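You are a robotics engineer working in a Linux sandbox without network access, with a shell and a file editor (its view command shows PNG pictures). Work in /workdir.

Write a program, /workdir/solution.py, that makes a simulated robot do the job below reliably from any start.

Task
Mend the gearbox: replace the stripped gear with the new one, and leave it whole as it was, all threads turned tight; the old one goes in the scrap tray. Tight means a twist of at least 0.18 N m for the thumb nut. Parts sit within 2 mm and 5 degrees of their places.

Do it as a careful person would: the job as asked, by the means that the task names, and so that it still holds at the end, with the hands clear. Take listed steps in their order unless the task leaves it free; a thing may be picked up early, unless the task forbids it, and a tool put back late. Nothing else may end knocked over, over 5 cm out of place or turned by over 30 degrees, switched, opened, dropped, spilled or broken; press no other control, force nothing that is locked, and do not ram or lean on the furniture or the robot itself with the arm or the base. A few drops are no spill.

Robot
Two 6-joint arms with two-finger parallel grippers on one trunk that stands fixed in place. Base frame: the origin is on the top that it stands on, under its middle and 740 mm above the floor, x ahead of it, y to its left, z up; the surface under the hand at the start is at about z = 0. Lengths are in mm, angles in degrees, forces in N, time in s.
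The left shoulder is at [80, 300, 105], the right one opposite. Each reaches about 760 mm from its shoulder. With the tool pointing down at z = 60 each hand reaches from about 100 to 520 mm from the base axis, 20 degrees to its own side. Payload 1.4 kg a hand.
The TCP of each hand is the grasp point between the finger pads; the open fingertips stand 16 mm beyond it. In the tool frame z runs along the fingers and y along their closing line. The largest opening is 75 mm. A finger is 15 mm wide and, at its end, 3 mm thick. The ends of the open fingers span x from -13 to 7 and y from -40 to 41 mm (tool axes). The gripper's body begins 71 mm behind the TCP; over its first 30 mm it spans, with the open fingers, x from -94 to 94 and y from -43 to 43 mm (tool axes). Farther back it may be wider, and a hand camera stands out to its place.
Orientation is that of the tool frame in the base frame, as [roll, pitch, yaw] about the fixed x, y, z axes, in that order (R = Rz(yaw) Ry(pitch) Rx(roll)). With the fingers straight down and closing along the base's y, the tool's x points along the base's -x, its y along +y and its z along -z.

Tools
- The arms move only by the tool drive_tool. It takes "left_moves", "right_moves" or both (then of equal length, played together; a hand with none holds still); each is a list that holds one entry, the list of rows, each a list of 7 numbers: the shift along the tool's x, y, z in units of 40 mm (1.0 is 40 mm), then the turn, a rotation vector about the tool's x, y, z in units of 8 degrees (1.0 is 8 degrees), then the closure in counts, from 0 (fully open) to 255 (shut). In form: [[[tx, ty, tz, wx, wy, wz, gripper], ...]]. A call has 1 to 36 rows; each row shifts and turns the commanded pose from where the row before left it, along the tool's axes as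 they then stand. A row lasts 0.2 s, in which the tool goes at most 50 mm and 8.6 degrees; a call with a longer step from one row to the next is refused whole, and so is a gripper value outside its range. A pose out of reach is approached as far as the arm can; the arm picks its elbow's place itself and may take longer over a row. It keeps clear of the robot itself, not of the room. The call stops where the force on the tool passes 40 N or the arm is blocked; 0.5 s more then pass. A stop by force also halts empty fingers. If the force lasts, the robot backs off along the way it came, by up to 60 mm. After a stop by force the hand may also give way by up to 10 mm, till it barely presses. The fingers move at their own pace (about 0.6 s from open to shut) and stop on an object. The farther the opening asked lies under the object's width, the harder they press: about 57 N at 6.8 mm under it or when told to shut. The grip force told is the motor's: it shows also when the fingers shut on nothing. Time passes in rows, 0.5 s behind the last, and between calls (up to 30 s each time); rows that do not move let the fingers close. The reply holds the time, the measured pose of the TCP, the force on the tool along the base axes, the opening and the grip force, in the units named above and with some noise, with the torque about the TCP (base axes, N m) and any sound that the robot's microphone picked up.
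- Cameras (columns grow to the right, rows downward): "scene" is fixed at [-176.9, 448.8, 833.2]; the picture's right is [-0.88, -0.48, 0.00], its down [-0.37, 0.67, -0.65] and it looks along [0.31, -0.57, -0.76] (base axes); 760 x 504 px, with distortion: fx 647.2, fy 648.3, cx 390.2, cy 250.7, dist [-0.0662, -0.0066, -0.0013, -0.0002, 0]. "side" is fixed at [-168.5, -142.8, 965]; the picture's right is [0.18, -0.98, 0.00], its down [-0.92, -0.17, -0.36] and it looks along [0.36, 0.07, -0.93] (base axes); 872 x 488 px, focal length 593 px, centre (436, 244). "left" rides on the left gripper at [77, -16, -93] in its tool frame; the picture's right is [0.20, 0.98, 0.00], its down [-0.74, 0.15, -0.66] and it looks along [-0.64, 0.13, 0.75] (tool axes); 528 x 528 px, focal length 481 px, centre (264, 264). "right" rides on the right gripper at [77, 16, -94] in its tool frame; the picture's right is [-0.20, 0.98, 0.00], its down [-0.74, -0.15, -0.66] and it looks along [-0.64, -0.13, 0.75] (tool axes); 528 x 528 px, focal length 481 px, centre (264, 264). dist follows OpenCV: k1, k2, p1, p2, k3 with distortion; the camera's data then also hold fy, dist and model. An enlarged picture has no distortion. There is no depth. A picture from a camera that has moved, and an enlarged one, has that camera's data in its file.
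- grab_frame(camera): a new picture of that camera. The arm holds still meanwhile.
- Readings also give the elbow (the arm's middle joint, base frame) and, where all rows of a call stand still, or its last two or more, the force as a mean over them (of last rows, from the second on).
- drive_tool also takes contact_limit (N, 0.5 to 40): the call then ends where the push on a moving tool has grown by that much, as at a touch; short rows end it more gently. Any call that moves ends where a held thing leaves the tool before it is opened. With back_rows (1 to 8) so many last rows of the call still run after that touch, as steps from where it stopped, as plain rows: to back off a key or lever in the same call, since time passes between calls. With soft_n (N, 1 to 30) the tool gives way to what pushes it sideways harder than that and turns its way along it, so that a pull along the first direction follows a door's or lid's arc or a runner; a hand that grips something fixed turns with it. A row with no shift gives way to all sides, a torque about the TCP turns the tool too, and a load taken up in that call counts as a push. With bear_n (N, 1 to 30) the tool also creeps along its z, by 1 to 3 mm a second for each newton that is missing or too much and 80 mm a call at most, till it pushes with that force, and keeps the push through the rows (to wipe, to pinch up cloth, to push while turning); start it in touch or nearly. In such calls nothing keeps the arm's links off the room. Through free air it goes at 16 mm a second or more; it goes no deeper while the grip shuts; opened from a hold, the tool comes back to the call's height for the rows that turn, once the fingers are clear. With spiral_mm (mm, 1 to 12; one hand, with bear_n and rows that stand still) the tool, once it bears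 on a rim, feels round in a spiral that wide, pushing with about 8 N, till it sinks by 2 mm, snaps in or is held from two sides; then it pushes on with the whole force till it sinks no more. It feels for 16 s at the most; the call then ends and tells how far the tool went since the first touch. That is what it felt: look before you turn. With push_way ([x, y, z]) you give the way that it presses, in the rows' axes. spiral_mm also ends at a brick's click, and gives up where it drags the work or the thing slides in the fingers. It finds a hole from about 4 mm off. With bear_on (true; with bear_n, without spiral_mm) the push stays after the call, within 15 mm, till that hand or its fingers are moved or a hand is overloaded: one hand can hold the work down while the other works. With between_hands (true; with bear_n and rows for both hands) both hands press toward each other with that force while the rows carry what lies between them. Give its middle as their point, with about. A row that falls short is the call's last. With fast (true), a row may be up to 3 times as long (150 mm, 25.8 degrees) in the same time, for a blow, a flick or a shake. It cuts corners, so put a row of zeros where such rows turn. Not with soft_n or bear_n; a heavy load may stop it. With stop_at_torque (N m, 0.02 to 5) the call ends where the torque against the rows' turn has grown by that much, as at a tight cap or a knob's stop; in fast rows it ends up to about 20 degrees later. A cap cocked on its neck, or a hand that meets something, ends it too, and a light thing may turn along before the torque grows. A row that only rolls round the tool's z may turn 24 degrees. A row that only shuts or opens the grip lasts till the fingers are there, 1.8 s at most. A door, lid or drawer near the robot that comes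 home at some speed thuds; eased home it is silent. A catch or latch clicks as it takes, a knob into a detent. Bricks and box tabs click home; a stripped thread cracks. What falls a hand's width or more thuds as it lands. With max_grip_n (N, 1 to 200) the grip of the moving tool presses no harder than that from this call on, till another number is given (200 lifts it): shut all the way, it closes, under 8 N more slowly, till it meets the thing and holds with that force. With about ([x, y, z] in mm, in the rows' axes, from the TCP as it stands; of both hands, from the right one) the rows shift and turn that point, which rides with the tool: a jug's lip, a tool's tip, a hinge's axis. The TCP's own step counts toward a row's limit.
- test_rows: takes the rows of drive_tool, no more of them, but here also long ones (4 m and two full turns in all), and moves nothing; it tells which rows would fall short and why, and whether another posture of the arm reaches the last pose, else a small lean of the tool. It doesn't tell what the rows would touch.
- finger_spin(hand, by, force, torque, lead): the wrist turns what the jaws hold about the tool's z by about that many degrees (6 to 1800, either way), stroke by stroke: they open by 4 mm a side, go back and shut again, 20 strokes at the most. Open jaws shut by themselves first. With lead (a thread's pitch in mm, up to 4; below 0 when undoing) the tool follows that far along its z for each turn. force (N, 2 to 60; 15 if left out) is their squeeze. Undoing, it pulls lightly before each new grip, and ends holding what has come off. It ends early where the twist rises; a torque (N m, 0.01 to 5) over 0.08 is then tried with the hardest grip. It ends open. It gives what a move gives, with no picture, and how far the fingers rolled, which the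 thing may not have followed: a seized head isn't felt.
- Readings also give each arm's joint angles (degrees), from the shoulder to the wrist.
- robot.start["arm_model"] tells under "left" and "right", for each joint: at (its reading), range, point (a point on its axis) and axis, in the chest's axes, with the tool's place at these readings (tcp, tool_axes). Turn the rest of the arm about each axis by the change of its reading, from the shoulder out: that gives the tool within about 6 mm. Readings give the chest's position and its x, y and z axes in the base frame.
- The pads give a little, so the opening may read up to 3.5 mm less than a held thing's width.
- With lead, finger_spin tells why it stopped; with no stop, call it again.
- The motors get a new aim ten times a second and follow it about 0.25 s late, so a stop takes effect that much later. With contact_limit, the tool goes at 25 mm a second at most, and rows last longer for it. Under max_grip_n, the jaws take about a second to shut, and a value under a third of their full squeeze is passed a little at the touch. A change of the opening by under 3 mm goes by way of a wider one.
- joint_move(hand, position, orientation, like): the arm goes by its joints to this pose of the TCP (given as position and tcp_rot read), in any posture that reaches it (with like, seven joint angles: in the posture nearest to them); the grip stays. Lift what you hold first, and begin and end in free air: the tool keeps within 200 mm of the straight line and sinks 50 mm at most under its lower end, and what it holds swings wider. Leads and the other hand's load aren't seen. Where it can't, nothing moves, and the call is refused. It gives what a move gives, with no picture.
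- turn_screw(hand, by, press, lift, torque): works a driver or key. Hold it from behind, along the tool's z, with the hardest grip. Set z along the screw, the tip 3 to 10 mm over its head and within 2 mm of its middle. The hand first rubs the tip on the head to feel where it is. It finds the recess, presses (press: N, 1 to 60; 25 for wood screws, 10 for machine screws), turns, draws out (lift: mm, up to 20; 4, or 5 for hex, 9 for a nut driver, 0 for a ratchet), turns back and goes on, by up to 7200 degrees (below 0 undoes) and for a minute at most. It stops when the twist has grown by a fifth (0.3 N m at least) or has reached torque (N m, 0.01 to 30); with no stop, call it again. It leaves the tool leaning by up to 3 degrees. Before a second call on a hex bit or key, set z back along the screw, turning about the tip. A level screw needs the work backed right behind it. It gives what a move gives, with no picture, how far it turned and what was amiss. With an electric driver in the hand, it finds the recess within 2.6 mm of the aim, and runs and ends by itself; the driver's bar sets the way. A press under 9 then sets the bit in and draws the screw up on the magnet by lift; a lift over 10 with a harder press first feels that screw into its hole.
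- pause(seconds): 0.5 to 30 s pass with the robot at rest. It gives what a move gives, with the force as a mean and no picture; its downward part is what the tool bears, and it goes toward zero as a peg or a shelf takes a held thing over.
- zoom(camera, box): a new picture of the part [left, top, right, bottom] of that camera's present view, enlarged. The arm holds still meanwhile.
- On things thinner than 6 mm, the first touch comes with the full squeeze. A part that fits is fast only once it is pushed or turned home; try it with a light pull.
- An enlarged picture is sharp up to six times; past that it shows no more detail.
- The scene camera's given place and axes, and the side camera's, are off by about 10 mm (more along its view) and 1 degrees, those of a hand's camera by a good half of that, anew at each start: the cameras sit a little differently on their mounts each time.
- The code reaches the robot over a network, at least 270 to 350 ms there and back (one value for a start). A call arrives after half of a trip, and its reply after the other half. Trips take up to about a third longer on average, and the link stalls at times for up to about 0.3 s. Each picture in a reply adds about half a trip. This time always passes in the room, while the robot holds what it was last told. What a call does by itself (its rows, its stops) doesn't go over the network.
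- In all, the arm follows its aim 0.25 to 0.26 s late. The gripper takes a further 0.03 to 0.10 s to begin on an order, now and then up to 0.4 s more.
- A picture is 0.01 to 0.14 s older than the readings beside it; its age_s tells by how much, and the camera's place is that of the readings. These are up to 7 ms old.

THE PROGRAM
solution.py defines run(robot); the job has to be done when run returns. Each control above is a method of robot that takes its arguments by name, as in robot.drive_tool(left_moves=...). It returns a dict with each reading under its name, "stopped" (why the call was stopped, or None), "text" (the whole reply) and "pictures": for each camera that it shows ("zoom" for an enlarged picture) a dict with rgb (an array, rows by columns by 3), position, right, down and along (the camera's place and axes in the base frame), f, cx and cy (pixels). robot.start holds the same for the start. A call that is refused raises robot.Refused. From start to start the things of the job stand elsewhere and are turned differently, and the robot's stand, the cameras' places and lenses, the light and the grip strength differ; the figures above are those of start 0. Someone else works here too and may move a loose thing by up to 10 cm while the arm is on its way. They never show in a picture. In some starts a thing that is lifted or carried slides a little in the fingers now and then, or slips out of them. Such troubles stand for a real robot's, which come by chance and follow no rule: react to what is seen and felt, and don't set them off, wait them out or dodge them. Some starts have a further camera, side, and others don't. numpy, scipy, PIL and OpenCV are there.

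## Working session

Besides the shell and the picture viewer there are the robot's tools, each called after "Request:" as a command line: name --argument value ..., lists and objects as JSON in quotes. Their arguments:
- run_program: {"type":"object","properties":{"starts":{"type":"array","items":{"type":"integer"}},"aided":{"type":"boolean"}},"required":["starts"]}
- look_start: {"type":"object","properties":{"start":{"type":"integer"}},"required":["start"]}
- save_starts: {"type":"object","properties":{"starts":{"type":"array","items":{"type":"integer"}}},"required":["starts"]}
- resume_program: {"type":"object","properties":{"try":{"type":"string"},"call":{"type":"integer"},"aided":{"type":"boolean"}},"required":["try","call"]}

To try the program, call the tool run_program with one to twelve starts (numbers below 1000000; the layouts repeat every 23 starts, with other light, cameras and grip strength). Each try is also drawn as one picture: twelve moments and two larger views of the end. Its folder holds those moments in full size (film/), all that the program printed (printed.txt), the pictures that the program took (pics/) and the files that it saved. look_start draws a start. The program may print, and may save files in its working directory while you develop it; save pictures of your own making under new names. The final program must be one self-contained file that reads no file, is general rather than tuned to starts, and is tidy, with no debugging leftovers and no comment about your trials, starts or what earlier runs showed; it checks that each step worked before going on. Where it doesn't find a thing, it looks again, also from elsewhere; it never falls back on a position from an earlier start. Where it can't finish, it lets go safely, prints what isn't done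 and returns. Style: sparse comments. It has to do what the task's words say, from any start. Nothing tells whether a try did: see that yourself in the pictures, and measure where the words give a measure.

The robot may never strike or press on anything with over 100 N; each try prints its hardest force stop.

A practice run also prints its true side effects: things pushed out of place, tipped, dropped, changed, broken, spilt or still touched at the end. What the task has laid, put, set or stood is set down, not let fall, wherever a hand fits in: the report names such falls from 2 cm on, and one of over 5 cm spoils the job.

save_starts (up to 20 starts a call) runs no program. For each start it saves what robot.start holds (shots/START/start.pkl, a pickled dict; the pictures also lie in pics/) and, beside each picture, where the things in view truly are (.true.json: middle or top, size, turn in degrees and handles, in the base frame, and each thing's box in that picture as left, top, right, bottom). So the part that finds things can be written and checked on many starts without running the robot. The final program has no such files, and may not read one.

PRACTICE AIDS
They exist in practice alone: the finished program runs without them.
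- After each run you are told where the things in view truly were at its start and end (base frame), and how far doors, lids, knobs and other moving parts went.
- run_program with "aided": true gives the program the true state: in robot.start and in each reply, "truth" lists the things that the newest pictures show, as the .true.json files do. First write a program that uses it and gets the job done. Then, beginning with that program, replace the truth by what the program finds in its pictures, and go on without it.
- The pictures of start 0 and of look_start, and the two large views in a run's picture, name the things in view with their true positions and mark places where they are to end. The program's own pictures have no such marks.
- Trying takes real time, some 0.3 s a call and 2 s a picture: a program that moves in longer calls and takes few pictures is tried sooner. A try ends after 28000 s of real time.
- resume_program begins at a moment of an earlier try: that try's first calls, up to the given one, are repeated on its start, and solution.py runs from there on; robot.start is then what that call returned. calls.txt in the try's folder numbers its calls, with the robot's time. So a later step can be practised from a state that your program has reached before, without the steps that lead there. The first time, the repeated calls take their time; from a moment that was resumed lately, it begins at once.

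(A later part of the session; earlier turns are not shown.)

```bash
cd /workdir && cat src/h_job.py
```

```text
# ---------------------------------------------------------------- handling loose parts

STEEPEST = 41.0  # lean of the tool at which its body is still clear of the mat


def hold(part, yaw, lean=0.0):
    """The tool's pose for gripping a part, in the part's frame."""
    height = part.shape.grip_height - 10 + min(abs(lean), STEEPEST) / 12
    return flat(0, 0, yaw, height) @ turn(y=lean) @ shift(z=10) @ DOWN


def backed(tool, distance):
    return tool @ shift(-distance / 5, 0, -distance)


def righted(tool):
    axis = np.cross(tool[:3, 2], (0, 0, -1))
    return turn(*axis / (norm(axis) + 1e-9) * max(tilt_of(tool @ DOWN) - STEEPEST, 0)) @ tool


class Handling(Bench):
    def grips(self, part, wanted, insistence):
        """Ways to grip a loose part as it lies, with their costs."""
        edges = put(self.box.pose, self.outline(self.box).edges(np.array([200.0, 0, 200]))[:, :3])
        for off, lean, edge in product(range(-180, 180, 10), range(-80, 33, 8), (0, 4)):
            grip = hold(part, yaw_of(part.pose) + (wanted or 0) + off, lean) @ shift(-edge)
            tool = part.stance() @ grip
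            if tilt_of(tool @ DOWN) < STEEPEST:
                snags = in_block(put(shift(5) @ inv(tool), edges), 15, part.shape.grip_width / 2 + 18, -60, 18).sum()
                unwanted = 0 if wanted is None else (off / 25) ** 2 if abs(off) < 45 else insistence
                yield abs(lean) ** 0.35 + edge / 2 + 2 * snags ** 0.5 + unwanted, grip

    def pick_up(self, arm, part, grips):
        """Grip a part in the best of some ways and lift it a little."""
        plans = [(cost, [part.stance() @ backed(grip, 35), part.stance() @ grip], grip) for cost, grip in grips]
        arm.open(part.shape.grip_width + 20)
        grip, expected = self.go(arm, plans, [part]), part.pose
        for height in (15, 0):
            if not self.look(arm, part):
                self.room.shunned.append(arm.q)
                self.find(part)
                raise Moved(f"the {part.name} was not where it had been")
            if norm((part.pose - expected)[:2, 3]) > 12:
                raise Moved(f"the {part.name} was not where it had been")
            arm.settle(part.stance() @ backed(grip, height), 1.5 if height else 1.0, 2 if height else 3)
        arm.shut(part)
        arm.follow(arm.line(backed(arm.pose, 22)), pace=12.0)
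        self.view(arm)

    def bring_over(self, arm, spots, but=()):
        """Carry the held part over the best of some spots (cost, pose). Gives the tool's pose that stands it there."""
        part, plans = arm.held, []
        a, b, _ = part.shape.blocks[0]
        for (cost, spot), yaw in product(spots, range(0, 360, 180 if a > b else 20)):
            low = arm.eased(spot @ turn(z=yaw) @ righted(inv(arm.grip)))
            stands = low @ arm.grip
            low = shift(*(spot - stands)[:3, 3]) @ shift(z=norm(stands[2, :2] * (a, b))) @ low
            plans.append((cost + tilt_of(stands) * a / 150, [arm.eased(shift(z=45) @ low), low], low))
        return self.go(arm, plans, but)

    def set_down(self, arm, low):
        part = arm.held
        arm.follow(arm.line(shift(z=26) @ low), pace=15.0)
        for _ in range(4):
            before = arm.pose[2, 3]
            arm.feel(shift(z=-10) @ low)
            if not low[2, 3] + 3 < arm.pose[2, 3] < before - 1:
                break
        if arm.pose[2, 3] > low[2, 3] + 18:
            self.room.barred.append((flat(*low[:2, 3]), (20, 20, 1)))
            raise Trouble(f"the {part.name} met something on its way down")
        part.pose = arm.pose @ arm.grip
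        arm.open(part.shape.grip_width + 16)
        arm.rise(35)
        if not self.look(arm, part):
            raise Slipped(part, f"the {part.name} did not stay where it was put")

    def lay_aside(self, arm, taker=None):
        """Stand the held part on the mat, in the taker's reach. The roomiest spot is kept for the cover."""
        near, booked = self.box.pose[:3, 3], []
        if self.cover in self.mounted:
            booked = [(spot, (100, 58, 1)) for _, spot in self.room.free_spots(self.cover, [self.fitter], near)[:1]]
        spots = self.room.free_spots(arm.held, {arm, taker or self.fitter}, near, booked)
        self.set_down(arm, self.bring_over(arm, spots))

    def arms_for(self, thing, favourite, reach=425):
        """The arms that may get to a thing, the likelier one first."""
        away = {arm: norm(thing.pose[:2, 3] - arm.chain.foot) for arm in self.arms}
        order = sorted(self.arms, key=lambda arm: 0 if arm is favourite and away[arm] < reach else away[arm])
        return order[:1] + [arm for arm in order[1:] if away[arm] < 560]

    def fetch(self, taker, part, wanted=None):
        """Get a loose part into the taker's hand, upright and at any wanted yaw. It may have to be moved first."""
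        reach = 425
        for count in range(1, 9):
            if taker.held is part and tilt_of(DOWN @ taker.grip) < 7:
                if wanted is None or abs(wrap(yaw_of(inv(taker.grip) @ DOWN) - wanted)) < 48:
                    return
            for arm in self.arms:
                if arm.held:
                    self.lay_aside(arm, taker)
                    reach += 30
            if part.pose is None:
                self.find(part)
            with suppress(Moved):
                for arm in self.arms_for(part, taker, reach):
                    with suppress(OutOfReach):
                        self.pick_up(arm, part, self.grips(part, wanted if arm is taker else None, 5 * count))
                        break
                else:
                    raise OutOfReach(f"no hand gets to the {part.name}")
        raise Trouble(f"the {part.name} could not be fetched")


# ---------------------------------------------------------------- parts on the shaft

class Fitting(Handling):
    def on_shaft(self, z, yaw=0.0):
        return upright(self.box.pose) @ flat(0, 0, yaw, z)

    def go_to_box(self, arm, plans):
        """Prefer plans in which the camera looks across the box."""
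        plans = [(cost + 0.3 * (poses[0][:3, 0] @ self.box.pose[:3, 0]) ** 2, poses, label)
                 for cost, poses, label in plans]
        return self.go(arm, plans, [self.box, *self.mounted])

    def holding_at(self, arm, z, yaw, x=0.0, y=0.0):
        """The tool's pose that puts the held part at a pose in the box's frame."""
        return self.box.pose @ flat(x, y, yaw, z) @ inv(arm.grip)

    def held_in_box(self, arm):
        return inv(self.box.pose) @ arm.pose @ arm.grip

    def lift_off(self, part):
        arm = self.fitter
        arm.open(part.shape.grip_width + 14)
        grips = [hold(part, yaw) for yaw in range(0, 360, 10)]
        grip = self.go_to_box(arm, [(0, [self.on_shaft(z) @ g for z in (Box.stud + 8, part.seat)], g) for g in grips])
        for lift in (14, 0):
            view = self.look_at_box(arm)
            seat = self.seat_of(view, part) if self.mounted[part][2, 3] > part.seat else None
            if seat is not None:
                self.mount(part, seat)
            arm.settle(self.on_shaft(self.mounted[part][2, 3] + lift) @ grip, 0.8, 3)
        arm.shut(part)
        del self.mounted[part]
        part.taken_at = yaw_of(inv(arm.grip) @ DOWN)
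        self.draw_up(arm)

    def draw_up(self, arm):
        for _ in range(5):
            free = arm.feel(self.holding_at(arm, Box.stud + 8, yaw_of(self.held_in_box(arm))), 9.0, 5.0)
            self.view(arm)
            if free and self.held_in_box(arm)[2, 3] > Box.stud + 3:
                return
        raise Trouble(f"the {arm.held.name} sticks on the shaft")

    def line_up(self, arm, z, yaw):
        """Bring the held part onto the shaft's axis, at a yaw in the box's frame."""
        for _ in range(3):
            self.look_at_box(arm)
            off = twist(inv(self.holding_at(arm, z, yaw)) @ arm.pose)
            if norm(off[:2]) < 0.7 and abs(off[2]) < 2.0 and norm(off[3:]) < 0.8:
                return
            arm.settle(self.holding_at(arm, z, yaw), 0.5, 3)

    def wriggle(self, arm, z, yaw, size):
        """Circle and rock the held part a little, under a light push."""
        swing = size * (0.7 if arm.held is self.cover else 3.0)
        poses = [self.holding_at(arm, z, yaw + swing * np.sin(a / 2), *size * np.sin(a / 4) * np.r_[np.cos(a), np.sin(a)])
                 for a in np.linspace(0, 4 * np.pi, 17)]
        arm.drive([arm.joints(pose) for pose in poses], bear_n=3)

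    def lower(self, arm, seat, yaw):
        """Work the held part down the shaft to a height."""
        last, size = np.inf, 1.5
        for _ in range(9):
            arm.feel(self.holding_at(arm, seat - 4, yaw), 4.5)
            self.look_at_box(arm)
            z = self.held_in_box(arm)[2, 3]
            if z < seat + 1.0:
                return
            size = 1.5 if z < last - 1.5 else min(size + 0.7, 3.6)
            self.wriggle(arm, z, yaw, size)
            last = z
        raise Trouble(f"the {arm.held.name} does not go down to its seat")

    def slide_on(self, part, yaws):
        """Put the held part over the stud and down to its seat, at one of these yaws."""
        arm = self.fitter
        yaw = self.go_to_box(arm, [(0, [self.holding_at(arm, z, y) for z in (Box.stud + 14, part.seat)], y) for y in yaws])
        if part is self.new:
            yaw += self.meshing_yaw(self.look_at_box(arm))
        self.line_up(arm, Box.stud + 5, yaw)
        self.lower(arm, part.seat, yaw)
        arm.open(part.shape.grip_width + 14)
        self.mount(part, flat(0, 0, yaw, part.seat))
        arm.follow(arm.line(self.holding_at(arm, Box.stud + 4, yaw)), pace=15.0)

    def is_seated(self, part):
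        """Look at a mounted part from where the hand is."""
        seat = self.seat_of(self.look_at_box(self.fitter), part)
        if seat is None:
            raise Slipped(part, f"the {part.name} is not on the shaft")
        self.mount(part, seat)
        askew = abs(wrap(yaw_of(seat), 180)) if part is self.cover else 0
        return seat[2, 3] < part.seat + 1.5 and tilt_of(seat) < 3 and askew < 3

    # ---- the thumb nut

    def reach_for_nut(self, grip):
        """Go over the stud with room to turn. Gives the yaws at the two ends of a stroke."""
        plans = []
        for middle, half in product(range(0, 360, 10), (75, 55, 35)):
            stops = ((106, 0), (106, half), (84, half), (84, 0), (84, -half))
            poses = [self.on_shaft(z, middle + yaw) @ grip for z, yaw in stops]
            plans.append(((75 - half) / 20, poses, (middle - half, middle + half)))
        return self.go_to_box(self.fitter, plans)

    def nut_height(self, arm):
        seat = self.seat_of(self.look_at_box(arm), self.nut)
        if seat is None:
            raise Slipped(self.nut, "the thumb nut is not on the stud")
        self.mount(self.nut, shift(z=seat[2, 3]))
        return seat[2, 3]

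    def straddle_nut(self, arm, undoing):
        """Look from both ends of the stroke, then put the open fingers around the nut."""
        grip = hold(self.nut, 0)
        arm.open(Nut.grip_width + 16)
        start, end = self.reach_for_nut(grip)[::1 if undoing else -1]
        self.look_at_box(arm)
        for yaw in (end, (start + end) / 2, start):
            arm.follow(arm.line(self.on_shaft(108, yaw) @ grip))
            self.look_at_box(arm)
        return self.grip_nut(arm, self.nut_height(arm), start), start, end

    def grip_nut(self, arm, z, yaw):
        self.mount(self.nut, shift(z=z))
        arm.settle(self.on_shaft(z, yaw) @ hold(self.nut, 0), 1.0, 3)
        arm.shut(self.nut)
        return z

    def turn_nut(self, arm, angle, spin=20.0, **options):
        """Turn the held nut along its thread, whose pitch is 1 mm. Tells whether it went all the way."""
        yaws = np.linspace(0, angle, int(np.ceil(abs(angle) / spin)) + 1)[1:]
        axis = shift(*(arm.pose @ arm.grip)[:3, 3])
        aims = [arm.joints(axis @ flat(0, 0, yaw, yaw / 360) @ inv(axis) @ arm.pose) for yaw in yaws]
        arm.watched = None
        return arm.drive(aims, fast=spin > 8, **options)

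    def regrip(self, arm, z, start, look):
        """Let go of the nut, turn the open fingers back and grip it again. Gives its height."""
        arm.open(Nut.grip_width + 16)
        back = wrap(start - yaw_of(arm.pose @ DOWN))
        yaws = np.linspace(start - back, start, int(abs(back) / 20) + 2)[1:]
        arm.drive([arm.joints(self.on_shaft(z, yaw) @ hold(self.nut, 0)) for yaw in yaws], fast=True)
        return self.grip_nut(arm, (z + self.nut_height(arm)) / 2 if look else z, start)

    def comes_off(self, arm):
        """Pull lightly on the held nut."""
        before = arm.pose
        for limit in (5.0, 7.0):
            arm.feel(shift(*8 * self.box.pose[:3, 2]) @ before, limit, 1.5)
            if (arm.pose - before)[2, 3] > 3.5:
                return True
        return False

    def unscrew(self):
        arm = self.fitter
        z, start, end = self.straddle_nut(arm, True)
        for count in range(1, int(11 * 360 / (end - start))):
            self.turn_nut(arm, end - start)
            z += (end - start) / 360
            if z > Box.stud - 2.0 and self.comes_off(arm):
                del self.mounted[self.nut]
                self.draw_up(arm)
                return
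            z = self.regrip(arm, z, start, count % 3 == 0)
        raise Trouble("the thumb nut does not come off")

    def start_nut(self):
        """Stand the held nut on the stud and turn it till the thread holds it."""
        arm = self.fitter
        end, start = self.reach_for_nut(inv(arm.grip))
        for attempt in range(4):
            yaw = start - yaw_of(self.box.pose)
            self.line_up(arm, Box.stud + 4, yaw)
            arm.feel(self.holding_at(arm, Box.stud - 6, yaw), 3.0, 1.5)
            if attempt:
                self.wriggle(arm, self.held_in_box(arm)[2, 3], yaw, 1 + 0.6 * attempt)
            self.turn_nut(arm, max(end - start, -100), 7.0, bear_n=3)
            if not self.comes_off(arm):
                self.mount(self.nut, shift(z=Box.stud - 1))
                arm.open(Nut.grip_width + 16)
                arm.rise(20)
                return
        raise Trouble("the thumb nut does not take the thread")

    def twist_felt(self, arm):
        """Turn the held nut on a little and read the torque that stays against it."""
        self.turn_nut(arm, -6, 6.0)
        return np.mean([arm.torque[2], *(self.robot.pause(seconds=0.5)[f"{arm.hand}_torque"][2] for _ in range(2))])

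    def draw_tight(self, arm, idle):
        """Nudge the nut on till it resists with more than the twist asked for: twice, or once by far."""
        last = 0.0
        for count in range(10):
            felt = self.twist_felt(arm) - idle
            margin = 0.03 if count < 6 else 0.0
            if min(felt, last) > TIGHT + margin or felt > 1.4 * TIGHT:
                return True
            if count and max(felt, last) < 0.05:
                break
            last = felt
        return False

    def tighten(self):
        arm, idle = self.fitter, [0.03]
        z, start, end = self.straddle_nut(arm, False)
        for count in range(1, int(9 * 360 / (start - end)) + 8):
            free = self.turn_nut(arm, end - start, 20.0 if z > self.nut.seat + 1 else 7.5, stop_at_torque=0.16)
            if free:
                idle.append(arm.torque[2])
                z = max(z - (start - end) / 360, self.nut.seat)
            z = self.regrip(arm, z, start, count % 3 == 0 or not free)
            if not free and z < self.nut.seat + 1.5:
                if self.draw_tight(arm, max(np.median(idle), 0)):
                    arm.open(Nut.grip_width + 16)
                    arm.rise(22)
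                    return
                z = self.regrip(arm, z, start, False)
        raise Trouble("the thumb nut does not get tight")


# ---------------------------------------------------------------- the job

class Job(Fitting):
    def lies_clear(self, part):
        """On the mat, and away from the box."""
        a, b, _ = part.shape.blocks[0]
        rim = put(part.pose, rounded(a, b, 5, 0)[:, :3])
        return part.pose[2, 3] < 30 and to_block(rim, self.box.pose, *Box.blocks[0]).min() > 3

    def is_scrapped(self):
        return self.old in self.room.lying() and self.in_tray(self.old.pose)

    def put_aside(self, part):
        if self.fitter.held is not part and not self.lies_clear(part):
            self.fetch(self.fitter, part)
        if self.fitter.held:
            self.lay_aside(self.fitter)

    def remove_nut(self):
        if self.nut in self.mounted:
            self.unscrew()
        self.put_aside(self.nut)

    def remove_cover(self):
        if self.cover in self.mounted:
            self.lift_off(self.cover)
        self.put_aside(self.cover)

    def put_in_tray(self, arm):
        for _ in range(3):
            self.fetch(arm, self.old)
            expected = self.tray.pose
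            floor = flat(*expected[:2, 3], yaw_of(expected), Tray.floor)
            low = self.bring_over(arm, [(abs(x) / 50, floor @ shift(x)) for x in (0, -24, 24)], [self.tray])
            if not self.look(arm, self.tray):
                self.find(self.tray)
            elif norm((self.tray.pose - expected)[:2, 3]) < 7:
                self.set_down(arm, low)
                return

    def scrap_old_gear(self):
        if self.tray.pose is None:
            self.find(self.tray)
        if self.old in self.mounted:
            self.lift_off(self.old)
        for arm in self.arms_for(self.tray, self.fitter, 440):
            if not self.is_scrapped():
                with suppress(OutOfReach):
                    self.put_in_tray(arm)
        if not self.is_scrapped():
            raise OutOfReach("the stripped gear did not get into the tray")

    def fit(self, part, yaws, wanted=None):
        if part in self.mounted:
            self.lift_off(part)
        self.fetch(self.fitter, part, wanted)
        self.slide_on(part, yaws)
        if not self.is_seated(part):
            raise Trouble(f"the {part.name} does not sit as it should")

    def fit_new_gear(self):
        self.fit(self.new, np.arange(0, 360, self.new.shape.period))

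    def fit_cover(self):
        """Gripped as when it was taken off, it can go back the same way round."""
        self.fit(self.cover, [0], self.cover.taken_at)

    def fit_nut(self):
        if self.nut not in self.mounted:
            self.fetch(self.fitter, self.nut)
            self.start_nut()
        self.tighten()

    def check_box(self):
        self.gaze(self.fitter, put(self.box.pose, (0, 0, self.nut.seat)))
        if not (self.is_seated(self.nut) and self.is_seated(self.cover)):
            raise Trouble("the thumb nut is tight, but the box is not shut")

    def check_tray(self):
        self.clear_hands()
        if not self.lies_still(self.old):
            self.find(self.tray)
            self.find(self.old)
        self.scrap_old_gear()

    def clear_hands(self):
        for arm in self.arms:
            self.room.park(arm)

    def back_off(self):
        """Get the hands, with what they carry, out of whatever they were at."""
        for arm in self.arms:
            if arm.held in self.mounted or (not arm.held and arm.squeeze > 3):
                arm.open(min(arm.width + 12, WIDEST))
            over_box = norm((arm.pose - self.box.pose)[:2, 3]) < 100 if self.box.pose is not None else False
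            if over_box and arm.held and norm(self.held_in_box(arm)[:2, 3]) < 4:
                self.draw_up(arm)
            elif arm.pose[2, 3] < (125 if over_box else 55):
                arm.rise((130 if over_box else 60) - arm.pose[2, 3])

    def attempt(self, step):
        trouble = None
        for _ in range(8):
            try:
                if trouble:
                    self.back_off()
                for arm in self.arms:
                    if arm.held and isinstance(trouble, OutOfReach):
                        self.lay_aside(arm, arm)
                if self.lost:
                    self.trace(self.lost, self.fitter)
                    self.lost = None
                return step()
            except (Trouble, self.robot.Refused) as error:
                trouble = error
                self.room.shunned += [arm.q for arm in self.arms if abs(arm.q - PARKED).max() > 20]
                if isinstance(error, Bumped):
                    self.room.berth = min(self.room.berth + 10, 45)
                if isinstance(error, Slipped):
                    self.lost = error.part
        raise Trouble(str(trouble))

    def let_go(self):
        with suppress(Trouble, self.robot.Refused):
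            self.back_off()
        for arm in self.arms:
            with suppress(Trouble, self.robot.Refused):
                if arm.held:
                    self.lay_aside(arm)
            with suppress(Trouble, self.robot.Refused):
                if arm.held:
                    arm.feel(shift(z=-arm.pose[2, 3]) @ arm.pose)
                    arm.open(arm.width + 14)
                    arm.rise(40)
                self.room.park(arm)

    def steps(self):
        return [(self.survey, "find the gearbox"),
                (self.remove_nut, "take off the thumb nut"),
                (self.remove_cover, "take off the cover"),
                (self.scrap_old_gear, "put the stripped gear in the scrap tray"),
                (self.fit_new_gear, "fit the new gear"),
                (self.fit_cover, "put the cover back"),
                (self.fit_nut, "screw the thumb nut tight"),
                (self.check_box, "make sure that the box is shut"),
                (self.check_tray, "make sure that the stripped gear is still in the tray"),
                (self.clear_hands, "take the hands away")]


def run(robot):
    job = Job(robot)
    steps = job.steps()
    for done, (step, _) in enumerate(steps):
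        try:
            job.attempt(step)
        except Trouble as trouble:
            job.let_go()
            print(f"Stopped, as {trouble}. Not done: {'; '.join(what for _, what in steps[done:])}.")
            return
    print("The gearbox is mended and the stripped gear is in the scrap tray.")
```

```bash
cd /workdir && cat build.sh sm.sh lg.sh dev/debug.py dev/slips.py dev/lost.py; ls runs | tail -12; df -h . | tail -1
```

```text
#!/bin/bash
# build.sh [run state [until [extra file]]]
cd /workdir
{ cat src/[a-y]_*.py dev/debug.py; if [ -n "$1" ]; then echo "RESUME=('$1','$2')"; else echo "RESUME=None"; fi; echo "UNTIL='$3'"; echo "OVER=${OVER:-1}"; [ -n "$4" ] && cat $4; } > solution.py
python3 -c "compile(open('solution.py').read(),'s','exec')"
#!/bin/bash
# sm.sh NNN : summary of a batch
for d in /workdir/runs/$1*; do echo "== $(basename $d): $(grep -h '=====' $d/log.txt | sed 's/^\[\([0-9]*\) \([0-9]*\)\] ===== \([a-z_]*\).*/\3@\1/' | tr '\n' ' ')"; grep -h "FORCED\|STILL F\|TROUBLE\|GAVE\|CRASH\|NOT SEEN\|crack\|thud\|leant" $d/log.txt | sed 's/<attempt.*//; s/<run<.*//; s/ err \[.*//' | cut -c1-140 | head -${2:-8}; echo "   $(grep -h 'TWIST\|WRIGGLE' $d/log.txt | awk '{print substr($3,1,1) $4}' | tr '\n' ' ')"; done
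#!/bin/bash
# lg.sh run [from-pattern] [width] : log without plain moves
awk -v p="${2:-=====}" '$0~p{f=1} f' /workdir/runs/$1*/log.txt | sed 's/stopped in row \([0-9]*\) ([a-z ]*): the force on the tool changed.*/TOUCH \1/; s/  */ /g; s/\[ /[/g; s/ \]/]/g; s/ err \[[^]]*\] cpu [0-9.]*//; s/<run[^ ]*//' | cut -c1-${3:-150}


# ======================= development only
import pickle, time, traceback, sys, os
np.set_printoptions(precision=1, suppress=True, linewidth=220)
LOG = None
T0 = time.time()
def say(*a):
    print(f'[{Spy.n} {Spy.t:.0f}]', *a, file=LOG, flush=True)
class Spy:
    n = 0; t = 0; truth = None; pic = 0
    def __init__(s, robot): s.r = robot; s.start = robot.start; s.Refused = robot.Refused
    def __getattr__(s, name):
        if name.startswith('__'): raise AttributeError(name)
        def call(**kw):
            Spy.n += 1
            r = getattr(s.r, name)(**kw)
            Spy.t = r.get('time', Spy.t); Spy.last = r
            if name not in ('test_rows', 'grab_frame', 'zoom'):
                h = 'left' if 'left_moves' in kw or kw.get('hand') == 'left' else 'right'
                ex = [l[:130] for l in r['text'].split('\n') if not l.startswith(('left_', 'right_', 'chest', 'time', 'right joints allow', 'left joints allow', 'stops so far', 'truth'))]
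                who = '<'.join(f.name for f in traceback.extract_stack()[-3:-7:-1] if f.name not in ('follow', '<genexpr>', 'w'))
                say('  ', h[0], who, len(kw.get(h + '_moves', [[]])[0]), *[f'{k}={v}' for k, v in kw.items() if 'moves' not in k], 'p', np.array(r[h + '_position']), 'F', np.array(r[h + '_force']), 'Tz', r[h + '_torque'][2], 'w', r[h + '_gripper_width'], r[h + '_finger_force'], *ex)
            return r
        return call
def overlay(view, items, name):
    k = 2; im = cv2.resize(view.rgb[..., ::-1], None, fx=k, fy=k, interpolation=cv2.INTER_CUBIC)
    for shape, pose in items:
        e = visible_edges(view, shape, pose)
        for u in (view.project(put(pose, e[:, :3])) + .5) * k - .5: cv2.circle(im, (int(u[0] * 8), int(u[1] * 8)), 9, (255, 0, 255), -1, cv2.LINE_AA, 3)
    cv2.imwrite(f'o{Spy.n:03d}_{name}.jpg', im, [1, 70])
Tray.edges = lambda s, eye: rounded(65, 50, 10, 30)
Tray.inside = lambda s, p: p[..., 0] > 1e9
def spy(cls, name, after):
    f = getattr(cls, name, None)
    if f is None: return
    def w(*a, **k):
        t = time.process_time(); r = f(*a, **k); Spy.cpu = round(time.process_time() - t, 1); after(r, *a, **k); return r
    setattr(cls, name, w)
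def six(p): return None if p is None else np.r_[p[:3, 3], np.degrees(p[:2, 2]), yaw_of(p)]
def _there(r, s, view, thing, pose, score): Spy.score = round(float(score), 2); r or say('   not there', thing.name, six(pose), Spy.score)
def _look(r, s, arm, thing, *a, **k):
    say('look', arm.hand[0], thing.name, six(thing.pose) if r else 'NOT SEEN', getattr(Spy, 'score', 0), 'err', arm.errors[:9], 'cpu', Spy.cpu, *(('sits', six(inv(s.box.pose) @ arm.pose @ arm.grip)) if arm.held and thing is s.box else ()))
    if r and OVER: overlay(r, [(s.outline(thing), thing.pose)] + r.blockers[1:], thing.name.split()[-1])
spy(Bench, 'is_real', lambda r, s, v, t, p, sc: r or say('   not real', t.name, six(p), round(sc, 2), round(snap(v, t.shape.hub or t.shape, p, p, (0.3,) * 6, (3,))[1], 2)))
spy(Bench, 'is_there', _there); spy(Bench, 'look', _look)
spy(Bench, 'view', lambda r, s, arm, *a: arm.held and say('grip', arm.held.name, six(DOWN @ arm.grip)))
spy(Bench, 'seat_of', lambda r, s, v, part, *a: say('seat', part.name, six(r), Spy.score))
spy(Bench, 'meshing_yaw', lambda r, *a: say('mesh', np.array(r)))
spy(Bench, 'hints', lambda r, s, t: say('hints', t.name, *[p[:2].round() for p in r[:6]]))
spy(Bench, 'lies_still', lambda r, s, t: say('STILL', r, [(n, (p[:2] - s.room.misplaced.get(n, 0) - t.pose[:2, 3]).round(), round(sh, 2)) for n, v in s.overviews[-len(s.cameras):] for p, sh in v.patches(*t.patch[:3]) if norm(p[:2] - t.pose[:2, 3]) < 120]))
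spy(Arm, 'find_mount', lambda r, s, p: say('mount', s.hand, twist(s.mount @ inv(s.given_mount)), round(s.mount_score, 2)))
spy(Arm, 'settle', lambda r, s, goal, *a, **k: say('settled', twist(inv(goal) @ s.pose)))
spy(Arm, 'objection', lambda r, *a: r and say('   no:', r[22:150]))
spy(Room, 'ranked', lambda r, s, arm, *a: say('ranked', arm.hand[0], len(r), np.array([p[0] for p in r[:4]]), arm.joints(r[0][1][0]).round() if r else '', 'cpu', Spy.cpu))
spy(Room, 'route', lambda r, s, arm, *a: say('route z', *[round(arm.pose_at(q)[2, 3]) for q in r], 'worst', round(max([s.crowding(arm, q) for q in r], default=-1), 1), 'cpu', Spy.cpu))
spy(Room, 'free_spots', lambda r, s, *a: (say('spots', *[(round(float(c), 1), *p[:2, 3].tolist()) for c, p in r[:3]]), cv2.imwrite('heights.png', np.clip(s.heights[::-1, ::-1], 0, 255).astype(np.uint8))))
spy(Job, 'twist_felt', lambda r, *a: say('TWIST', round(r, 3)))
spy(Job, 'wriggle', lambda r, s, arm, z, yaw, size: say('WRIGGLE', round(z, 1), size, six(s.held_in_box(arm))))
_ti = Trouble.__init__
def _tinit(s, *a): _ti(s, *a); say('TROUBLE', type(s).__name__, *a, '<'.join(f.name for f in traceback.extract_stack()[-2:-8:-1] if f.name not in ('w', '__init__')))
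Trouble.__init__ = _tinit
Spy.__reduce__ = lambda s: (int, ())
class _P(pickle.Pickler):
    def persistent_id(s, o): return o.__name__ if isinstance(o, type) and globals().get(o.__name__) is o and o.__module__ == Job.__module__ else None
class _U(pickle.Unpickler):
    def persistent_load(s, n): return globals()[n]
def keep(job, name):
    job.room.field = None
    for _, v in job.overviews:
        for k in ('tones', 'colours', 'slopes'): v.__dict__.pop(k, None)
    with open(f'state_{name}.pkl', 'wb') as f: _P(f).dump((job, Spy.n))
    say('=====', name, 'call', Spy.n, 'real', round(time.time() - T0))
def run(robot):
    global LOG
    LOG = open('log.txt', 'w'); robot = Spy(robot)
    try:
        if RESUME:
            job, Spy.n = _U(open(f'/workdir/runs/{RESUME[0]}/state_{RESUME[1]}.pkl', 'rb')).load()
            for o in (job, *job.arms): o.robot = robot
            for k, v in Room(job.arms, job.room.things).__dict__.items(): job.room.__dict__.setdefault(k, v)
            for t in job.room.things: t.__dict__.setdefault('fallen', False)
            if 'exp' in globals(): return exp(job, robot)
        else: job = Job(robot)
        steps = [s for s, _ in job.steps()]; names = [s.__name__ for s in steps]
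        for step in steps[names.index(RESUME[1]) if RESUME else 0:]:
            keep(job, step.__name__)
            if step.__name__ == UNTIL: return
            try: job.attempt(step)
            except Trouble as e:
                say('GAVE UP', e); print('GAVE UP', e); job.let_go(); return
        keep(job, 'end')
    except Exception:
        say('CRASH', traceback.format_exc()); print(traceback.format_exc()[-300:])
_moves = Arm.moves
_rng = None; _had = set()
def _slippy(s, aims):
    global _rng
    m = _moves(s, aims); names = [f.name for f in traceback.extract_stack()]
    if _rng is None: _rng = np.random.default_rng(int(abs(s.given_mount[:3, 3].sum()) * 1e6) % 100000 + int(s.robot.start['pictures']['scene']['rgb'].sum()))
    if s.held and 'travel' in names and 'drive' in names:
        key = names[names.index('attempt') + 1] if 'attempt' in names else None
        if key not in _had:
            _had.add(key)
            if _rng.random() < 0.55:
                rows = m[f'{s.hand}_moves'][0]; k = int(_rng.integers(len(rows)))
                rows[:] = (rows + [[0] * 7])[:k + 2]
                for r in rows[k:]: r[6] = round(255 * (1 - (s.held.shape.grip_width + 5) / WIDEST))
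                say('FORCED', s.held.name, key, k, len(aims), six(inv(JOB.box.pose) @ s.pose_at(aims[k]) @ s.grip)[:3])
    return m
Arm.moves = _slippy
_ji = Job.__init__
def _jinit(s, r):
    global JOB
    _ji(s, r); JOB = s
Job.__init__ = _jinit
exec(open('dev/lib.py').read())
ims=[]
for run,st,name,lo,hi in eval(sys.argv[1]):
    j=state(run,st);pm=picmap(run);t=getattr(j,name);t.fallen=True;j.mounted.pop(t,None)
    for c in pm:
        h='left' if 'left' in pm[c] else 'right' if 'right' in pm[c] else None
        if not h or not lo<=c<=hi: continue
        arm=j.arms[h=='right'];v=armview(arm,pm[c],75);t.pose=None
        if not v.frames(v.project(put(j.box.pose,(0,0,50))),-60): continue
        v.blockers.append((j.box.shape,j.box.pose));t0=time.time()
        S=list(j.sightings(v,t))
        if not S: print(run[-3:],c,'none',end='; ');continue
        p,s=max(S,key=lambda f:f[1]+(j.is_there(v,t,*f) and j.is_real(v,t,*f)));hub=snap(v,t.shape.hub or t.shape,p,p,(0.3,)*6,(3,))[1];ok=j.is_there(v,t,p,s) and j.is_real(v,t,p,s)
        print(run[-3:],c,h[0],*(six(inv(j.box.pose)@p).round(),) if s>.5 else (),round(s,2),round(hub,2),'OK' if ok else '',round(time.time()-t0),'s')
        if ok: im=cv2.resize(over(v,[(t.shape,p)],crop=40),(300,300));cv2.putText(im,f'{run[-3:]} {c} {s:.2f}',(5,20),0,.6,(0,0,255),2);ims.append(im)
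ims=(ims+[ims[0]*0]*10)[:10];cv2.imwrite('/tmp/o.png',np.vstack([np.hstack(ims[:5]),np.hstack(ims[5:])]))
030_start340
030_start342
030_start343
030_start344
031_start415
031_start416
031_start417
031_start419
031_start423
031_start426
031_start429
031_start434
/dev/vda        252G  9.8G   72G  13% /
```

```bash
cd /workdir && OVER=0 ./build.sh "" "" "" dev/slips.py && wc -l solution.py
```

```text
1878 solution.py
```

Request:
run_program --starts '[416,419,423,429,460,463,467,471]'

```text
start 416: the program ran to its end; ended at 709 s after 488 calls; force stops 0; side effects: none; picture: runs/032_start416/film.png
truly, at the start (base frame, mm): wrist gearbox middle [269.0, -161.0, 46.0], turned -116.0 degrees; steel pinion middle [285.0, -130.0, 56.0], turned -101.0 degrees; output gear middle [249.0, -202.0, 56.0], turned -107.0 degrees; new gear middle [21.0, -167.0, 10.0], turned -23.0 degrees; clear cover middle [269.0, -161.0, 76.0], turned -116.0 degrees; thumb nut middle [269.0, -161.0, 93.0], turned -116.0 degrees; stripped gear middle [269.0, -161.0, 56.0], turned -116.0 degrees; scrap tray top [210.0, 180.0, 4.0], turned -90.0 degrees; lid middle [525.0, 240.0, 153.0], turned -80.0 degrees; penetrating oil can middle [525.0, 240.0, 81.0], turned -80.0 degrees; spacer sleeve middle [260.0, 290.0, 15.0], turned -80.0 degrees; leaflet middle [520.0, -112.0, 133.0], turned -83.0 degrees; scrap tray middle [210.0, 180.0, 15.0], turned -90.0 degrees; parts bin middle [525.0, -510.0, 63.0], turned -90.0 degrees
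truly, at the end (base frame, mm): wrist gearbox middle [269.0, -161.0, 46.0], turned -116.0 degrees; steel pinion middle [285.0, -130.0, 56.0], turned -101.0 degrees; output gear middle [249.0, -202.0, 56.0], turned -107.0 degrees; new gear middle [269.0, -161.0, 56.0], turned -116.0 degrees; clear cover middle [269.0, -162.0, 76.0], turned -116.0 degrees; thumb nut middle [269.0, -161.0, 93.0], turned -107.0 degrees; stripped gear middle [211.0, 180.0, 14.0], turned -71.0 degrees; scrap tray top [210.0, 180.0, 4.0], turned -90.0 degrees; spacer sleeve middle [260.0, 290.0, 15.0], turned -80.0 degrees; scrap tray middle [210.0, 180.0, 15.0], turned -90.0 degrees; parts bin middle [525.0, -510.0, 63.0], turned -90.0 degrees; lid middle [525.0, 240.0, 153.0], turned -80.0 degrees; penetrating oil can middle [525.0, 240.0, 81.0], turned -80.0 degrees; leaflet middle [520.0, -112.0, 133.0], turned -83.0 degrees

start 419: the program ran to its end; ended at 811 s after 561 calls; force stops 0; side effects: none; picture: runs/032_start419/film.png
truly, at the start (base frame, mm): wrist gearbox middle [297.0, -442.0, 46.0], turned -92.0 degrees; steel pinion middle [298.0, -407.0, 56.0], turned -77.0 degrees; output gear middle [295.0, -487.0, 56.0], turned -83.0 degrees; new gear middle [78.0, -109.0, 10.0], turned -63.0 degrees; clear cover middle [297.0, -442.0, 76.0], turned -92.0 degrees; thumb nut middle [297.0, -442.0, 93.0], turned -92.0 degrees; stripped gear middle [297.0, -442.0, 56.0], turned -92.0 degrees; scrap tray top [206.0, -81.0, 4.0], turned -92.0 degrees; leaflet middle [456.0, -255.0, 133.0], turned -91.0 degrees; lid middle [525.0, 140.0, 153.0], turned -80.0 degrees; spacer sleeve middle [260.0, 190.0, 15.0], turned -80.0 degrees; penetrating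 oil can middle [525.0, 140.0, 81.0], turned -80.0 degrees; scrap tray middle [206.0, -81.0, 15.0], turned -92.0 degrees; parts bin middle [525.0, 630.0, 63.0], turned -93.0 degrees; parts bin middle [525.0, -610.0, 63.0], turned -90.0 degrees
truly, at the end (base frame, mm): wrist gearbox middle [297.0, -442.0, 46.0], turned -92.0 degrees; steel pinion middle [298.0, -407.0, 56.0], turned -75.0 degrees; output gear middle [294.0, -487.0, 56.0], turned -82.0 degrees; new gear middle [296.0, -442.0, 56.0], turned 42.0 degrees; clear cover middle [296.0, -442.0, 76.0], turned -92.0 degrees; thumb nut middle [297.0, -442.0, 93.0], turned 122.0 degrees; stripped gear middle [208.0, -75.0, 14.0], turned 68.0 degrees; scrap tray top [206.0, -81.0, 4.0], turned -92.0 degrees; spacer sleeve middle [260.0, 190.0, 15.0], turned -80.0 degrees; leaflet middle [456.0, -255.0, 133.0], turned -91.0 degrees; scrap tray middle [206.0, -81.0, 15.0], turned -92.0 degrees; parts bin middle [525.0, -610.0, 63.0], turned -90.0 degrees; parts bin middle [525.0, 630.0, 63.0], turned -93.0 degrees; lid middle [525.0, 140.0, 153.0], turned -80.0 degrees; penetrating oil can middle [525.0, 140.0, 81.0], turned -80.0 degrees

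start 423: the program ran to its end; ended at 1345 s after 613 calls; force stops 0; side effects: none; picture: runs/032_start423/film.png
truly, at the start (base frame, mm): wrist gearbox middle [171.0, -123.0, 46.0], turned -101.0 degrees; steel pinion middle [178.0, -89.0, 56.0], turned -86.0 degrees; output gear middle [162.0, -168.0, 56.0], turned -92.0 degrees; new gear middle [288.0, -278.0, 10.0], turned -74.0 degrees; clear cover middle [171.0, -123.0, 76.0], turned -101.0 degrees; thumb nut middle [171.0, -123.0, 93.0], turned -101.0 degrees; stripped gear middle [171.0, -123.0, 56.0], turned -101.0 degrees; scrap tray top [210.0, 130.0, 4.0], turned -90.0 degrees; lid middle [525.0, 190.0, 153.0], turned -80.0 degrees; penetrating oil can middle [525.0, 190.0, 81.0], turned -80.0 degrees; leaflet middle [520.0, -168.0, 133.0], turned -89.0 degrees; spacer sleeve middle [260.0, 240.0, 15.0], turned -80.0 degrees; scrap tray middle [210.0, 130.0, 15.0], turned -90.0 degrees; parts bin middle [525.0, -560.0, 63.0], turned -90.0 degrees; parts bin middle [525.0, 680.0, 63.0], turned -93.0 degrees
truly, at the end (base frame, mm): wrist gearbox middle [171.0, -123.0, 46.0], turned -101.0 degrees; steel pinion middle [178.0, -89.0, 56.0], turned -86.0 degrees; output gear middle [163.0, -168.0, 56.0], turned -93.0 degrees; new gear middle [171.0, -123.0, 56.0], turned -123.0 degrees; clear cover middle [274.0, -158.0, 8.0], turned -111.0 degrees; thumb nut middle [117.0, -496.0, 9.0], turned 176.0 degrees; stripped gear middle [212.0, 130.0, 14.0], turned 162.0 degrees; scrap tray top [210.0, 130.0, 4.0], turned -90.0 degrees; spacer sleeve middle [260.0, 240.0, 15.0], turned -80.0 degrees; scrap tray middle [210.0, 130.0, 15.0], turned -90.0 degrees; parts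 bin middle [525.0, -560.0, 63.0], turned -90.0 degrees; lid middle [525.0, 190.0, 153.0], turned -80.0 degrees; penetrating oil can middle [525.0, 190.0, 81.0], turned -80.0 degrees; leaflet middle [520.0, -168.0, 133.0], turned -89.0 degrees; parts bin middle [525.0, 680.0, 63.0], turned -93.0 degrees
GAVE UP no hand gets to the cover

start 429: the program ran to its end; ended at 1296 s after 760 calls; force stops 0; side effects: none; picture: runs/032_start429/film.png
truly, at the start (base frame, mm): wrist gearbox middle [134.0, 120.0, 46.0], turned -9.0 degrees; steel pinion middle [99.0, 126.0, 56.0], turned 6.0 degrees; output gear middle [179.0, 113.0, 56.0], turned 0.0 degrees; new gear middle [155.0, -113.0, 10.0], turned -144.0 degrees; clear cover middle [134.0, 120.0, 76.0], turned -9.0 degrees; thumb nut middle [134.0, 120.0, 93.0], turned -9.0 degrees; stripped gear middle [134.0, 120.0, 56.0], turned -9.0 degrees; scrap tray top [210.0, 380.0, 4.0], turned -90.0 degrees; lid middle [525.0, 440.0, 153.0], turned -80.0 degrees; parts bin middle [525.0, -310.0, 63.0], turned -90.0 degrees; penetrating oil can middle [525.0, 440.0, 81.0], turned -80.0 degrees; spacer sleeve middle [260.0, 490.0, 15.0], turned -80.0 degrees; scrap tray middle [210.0, 380.0, 15.0], turned -90.0 degrees; leaflet middle [405.0, 98.0, 133.0], turned -84.0 degrees
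truly, at the end (base frame, mm): wrist gearbox middle [134.0, 120.0, 46.0], turned -9.0 degrees; steel pinion middle [99.0, 126.0, 56.0], turned 6.0 degrees; output gear middle [179.0, 113.0, 56.0], turned 0.0 degrees; new gear middle [134.0, 120.0, 56.0], turned -99.0 degrees; clear cover middle [134.0, 120.0, 76.0], turned -9.0 degrees; thumb nut middle [110.0, 500.0, 9.0], turned -87.0 degrees; stripped gear middle [208.0, 385.0, 14.0], turned 131.0 degrees; scrap tray top [210.0, 380.0, 4.0], turned -90.0 degrees; scrap tray middle [210.0, 380.0, 15.0], turned -90.0 degrees; spacer sleeve middle [260.0, 490.0, 15.0], turned -80.0 degrees; lid middle [525.0, 440.0, 153.0], turned -80.0 degrees; penetrating oil can middle [525.0, 440.0, 81.0], turned -80.0 degrees; parts bin middle [525.0, -310.0, 63.0], turned -90.0 degrees; knurled nut middle [245.0, -758.0, 7.0], turned -90.0 degrees; leaflet middle [405.0, 98.0, 133.0], turned -84.0 degrees; knurled nut middle [245.0, -814.0, 7.0], turned -90.0 degrees
GAVE UP the thumb nut does not take the thread

start 460: the program ran to its end; ended at 635 s after 408 calls; force stops 0; side effects: none; picture: runs/032_start460/film.png
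truly, at the start (base frame, mm): wrist gearbox middle [114.0, -74.0, 46.0], turned -97.0 degrees; steel pinion middle [119.0, -39.0, 56.0], turned -82.0 degrees; output gear middle [108.0, -119.0, 56.0], turned -88.0 degrees; new gear middle [249.0, -51.0, 10.0], turned 44.0 degrees; clear cover middle [114.0, -74.0, 76.0], turned -97.0 degrees; thumb nut middle [114.0, -74.0, 93.0], turned -97.0 degrees; stripped gear middle [114.0, -74.0, 56.0], turned -97.0 degrees; scrap tray top [210.0, 180.0, 4.0], turned -90.0 degrees; lid middle [525.0, 240.0, 153.0], turned -80.0 degrees; penetrating oil can middle [525.0, 240.0, 81.0], turned -80.0 degrees; spacer sleeve middle [260.0, 290.0, 15.0], turned -80.0 degrees; leaflet middle [425.0, -148.0, 133.0], turned -92.0 degrees; scrap tray middle [210.0, 180.0, 15.0], turned -90.0 degrees; parts bin middle [525.0, -510.0, 63.0], turned -90.0 degrees
truly, at the end (base frame, mm): wrist gearbox middle [114.0, -74.0, 46.0], turned -98.0 degrees; steel pinion middle [119.0, -38.0, 56.0], turned -82.0 degrees; output gear middle [108.0, -119.0, 56.0], turned -87.0 degrees; new gear middle [114.0, -74.0, 56.0], turned -52.0 degrees; clear cover middle [114.0, -74.0, 76.0], turned -98.0 degrees; thumb nut middle [114.0, -74.0, 93.0], turned -46.0 degrees; stripped gear middle [212.0, 174.0, 14.0], turned -71.0 degrees; scrap tray top [210.0, 180.0, 4.0], turned -90.0 degrees; spacer sleeve middle [260.0, 290.0, 15.0], turned -80.0 degrees; scrap tray middle [210.0, 180.0, 15.0], turned -90.0 degrees; parts bin middle [525.0, -510.0, 63.0], turned -90.0 degrees; lid middle [525.0, 240.0, 153.0], turned -80.0 degrees; leaflet middle [425.0, -148.0, 133.0], turned -92.0 degrees; penetrating oil can middle [525.0, 240.0, 81.0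], turned -80.0 degrees

start 463: the program ran to its end; ended at 645 s after 341 calls; force stops 0; side effects: none; picture: runs/032_start463/film.png
truly, at the start (base frame, mm): wrist gearbox middle [157.0, 97.0, 46.0], turned -60.0 degrees; steel pinion middle [139.0, 128.0, 56.0], turned -45.0 degrees; output gear middle [180.0, 58.0, 56.0], turned -51.0 degrees; new gear middle [82.0, -162.0, 10.0], turned 87.0 degrees; clear cover middle [157.0, 97.0, 76.0], turned -60.0 degrees; thumb nut middle [157.0, 97.0, 93.0], turned -60.0 degrees; stripped gear middle [157.0, 97.0, 56.0], turned -60.0 degrees; scrap tray top [210.0, 380.0, 4.0], turned -90.0 degrees; parts bin middle [525.0, -310.0, 63.0], turned -90.0 degrees; scrap tray middle [210.0, 380.0, 15.0], turned -90.0 degrees; spacer sleeve middle [260.0, 490.0, 15.0], turned -80.0 degrees; lid middle [525.0, 440.0, 153.0], turned -80.0 degrees; penetrating oil can middle [525.0, 440.0, 81.0], turned -80.0 degrees; leaflet middle [414.0, 38.0, 133.0], turned -89.0 degrees
truly, at the end (base frame, mm): wrist gearbox middle [156.0, 96.0, 46.0], turned -59.0 degrees; steel pinion middle [137.0, 126.0, 56.0], turned -44.0 degrees; output gear middle [180.0, 57.0, 56.0], turned -50.0 degrees; new gear middle [82.0, -162.0, 10.0], turned 87.0 degrees; clear cover middle [97.0, 502.0, 8.0], turned -156.0 degrees; thumb nut middle [-5.0, -86.0, 9.0], turned 9.0 degrees; stripped gear middle [255.0, 242.0, 13.0], turned -34.0 degrees; scrap tray top [210.0, 380.0, 4.0], turned -90.0 degrees; scrap tray middle [210.0, 380.0, 15.0], turned -90.0 degrees; spacer sleeve middle [260.0, 490.0, 15.0], turned -80.0 degrees; lid middle [525.0, 440.0, 153.0], turned -80.0 degrees; penetrating oil can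 middle [525.0, 440.0, 81.0], turned -80.0 degrees; knurled nut middle [245.0, -758.0, 7.0], turned -90.0 degrees; parts bin middle [525.0, -310.0, 63.0], turned -90.0 degrees; knurled nut middle [245.0, -814.0, 7.0], turned -90.0 degrees; parts bin middle [525.0, -690.0, 63.0], turned -87.0 degrees
GAVE UP the stripped gear did not get into the tray

start 467: the program ran to its end; ended at 709 s after 473 calls; force stops 0; side effects: none; picture: runs/032_start467/film.png
truly, at the start (base frame, mm): wrist gearbox middle [206.0, -102.0, 46.0], turned -20.0 degrees; steel pinion middle [173.0, -89.0, 56.0], turned -5.0 degrees; output gear middle [249.0, -117.0, 56.0], turned -11.0 degrees; new gear middle [229.0, -250.0, 10.0], turned 95.0 degrees; clear cover middle [206.0, -102.0, 76.0], turned -20.0 degrees; thumb nut middle [206.0, -102.0, 93.0], turned -20.0 degrees; stripped gear middle [206.0, -102.0, 56.0], turned -20.0 degrees; scrap tray top [210.0, 130.0, 4.0], turned -90.0 degrees; lid middle [525.0, 190.0, 153.0], turned -80.0 degrees; penetrating oil can middle [525.0, 190.0, 81.0], turned -80.0 degrees; spacer sleeve middle [260.0, 240.0, 15.0], turned -80.0 degrees; leaflet middle [476.0, -196.0, 133.0], turned -92.0 degrees; scrap tray middle [210.0, 130.0, 15.0], turned -90.0 degrees; parts bin middle [525.0, -560.0, 63.0], turned -90.0 degrees; parts bin middle [525.0, 680.0, 63.0], turned -93.0 degrees
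truly, at the end (base frame, mm): wrist gearbox middle [206.0, -101.0, 46.0], turned -21.0 degrees; steel pinion middle [173.0, -89.0, 56.0], turned -6.0 degrees; output gear middle [248.0, -117.0, 56.0], turned -12.0 degrees; new gear middle [206.0, -101.0, 56.0], turned -110.0 degrees; clear cover middle [206.0, -101.0, 76.0], turned -21.0 degrees; thumb nut middle [206.0, -101.0, 93.0], turned 82.0 degrees; stripped gear middle [204.0, 133.0, 14.0], turned -67.0 degrees; scrap tray top [210.0, 130.0, 4.0], turned -90.0 degrees; spacer sleeve middle [260.0, 240.0, 15.0], turned -80.0 degrees; scrap tray middle [210.0, 130.0, 15.0], turned -90.0 degrees; leaflet middle [476.0, -196.0, 133.0], turned -92.0 degrees; parts bin middle [525.0, -560.0, 63.0], turned -90.0 degrees; lid middle [525.0, 190.0, 153.0], turned -80.0 degrees; penetrating oil can middle [525.0, 190.0, 81.0], turned -80.0 degrees; parts bin middle [525.0, 680.0, 63.0], turned -93.0 degrees

start 471: the program ran to its end; ended at 346 s after 225 calls; force stops 0; side effects: none; picture: runs/032_start471/film.png
truly, at the start (base frame, mm): wrist gearbox middle [153.0, 149.0, 46.0], turned -108.0 degrees; steel pinion middle [164.0, 183.0, 56.0], turned -93.0 degrees; output gear middle [139.0, 106.0, 56.0], turned -99.0 degrees; new gear middle [107.0, -70.0, 10.0], turned -10.0 degrees; clear cover middle [153.0, 149.0, 76.0], turned -108.0 degrees; thumb nut middle [153.0, 149.0, 93.0], turned -108.0 degrees; stripped gear middle [153.0, 149.0, 56.0], turned -108.0 degrees; scrap tray top [210.0, 380.0, 4.0], turned -90.0 degrees; parts bin middle [525.0, -310.0, 63.0], turned -90.0 degrees; scrap tray middle [210.0, 380.0, 15.0], turned -90.0 degrees; spacer sleeve middle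 [260.0, 490.0, 15.0], turned -80.0 degrees; lid middle [525.0, 440.0, 153.0], turned -80.0 degrees; leaflet middle [455.0, 81.0, 133.0], turned -98.0 degrees; penetrating oil can middle [525.0, 440.0, 81.0], turned -80.0 degrees
truly, at the end (base frame, mm): wrist gearbox middle [153.0, 149.0, 46.0], turned -108.0 degrees; steel pinion middle [164.0, 183.0, 56.0], turned -93.0 degrees; output gear middle [139.0, 106.0, 56.0], turned -99.0 degrees; new gear middle [175.0, 98.0, 78.0], turned 22.0 degrees; clear cover middle [367.0, 520.0, 8.0], turned -60.0 degrees; thumb nut middle [191.0, 0.0, 9.0], turned -133.0 degrees; stripped gear middle [211.0, 383.0, 14.0], turned -94.0 degrees; scrap tray top [210.0, 380.0, 4.0], turned -90.0 degrees; scrap tray middle [210.0, 380.0, 15.0], turned -90.0 degrees; spacer sleeve middle [260.0, 490.0, 15.0], turned -80.0 degrees; lid middle [525.0, 440.0, 153.0], turned -80.0 degrees; penetrating oil can middle [525.0, 440.0, 81.0], turned -80.0 degrees; parts bin middle [525.0, -310.0, 63.0], turned -90.0 degrees; knurled nut middle [245.0, -758.0, 7.0], turned -90.0 degrees; knurled nut middle [245.0, -814.0, 7.0], turned -90.0 degrees; leaflet middle [455.0, 81.0, 133.0], turned -98.0 degrees
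GAVE UP no hand gets to the new gear
```

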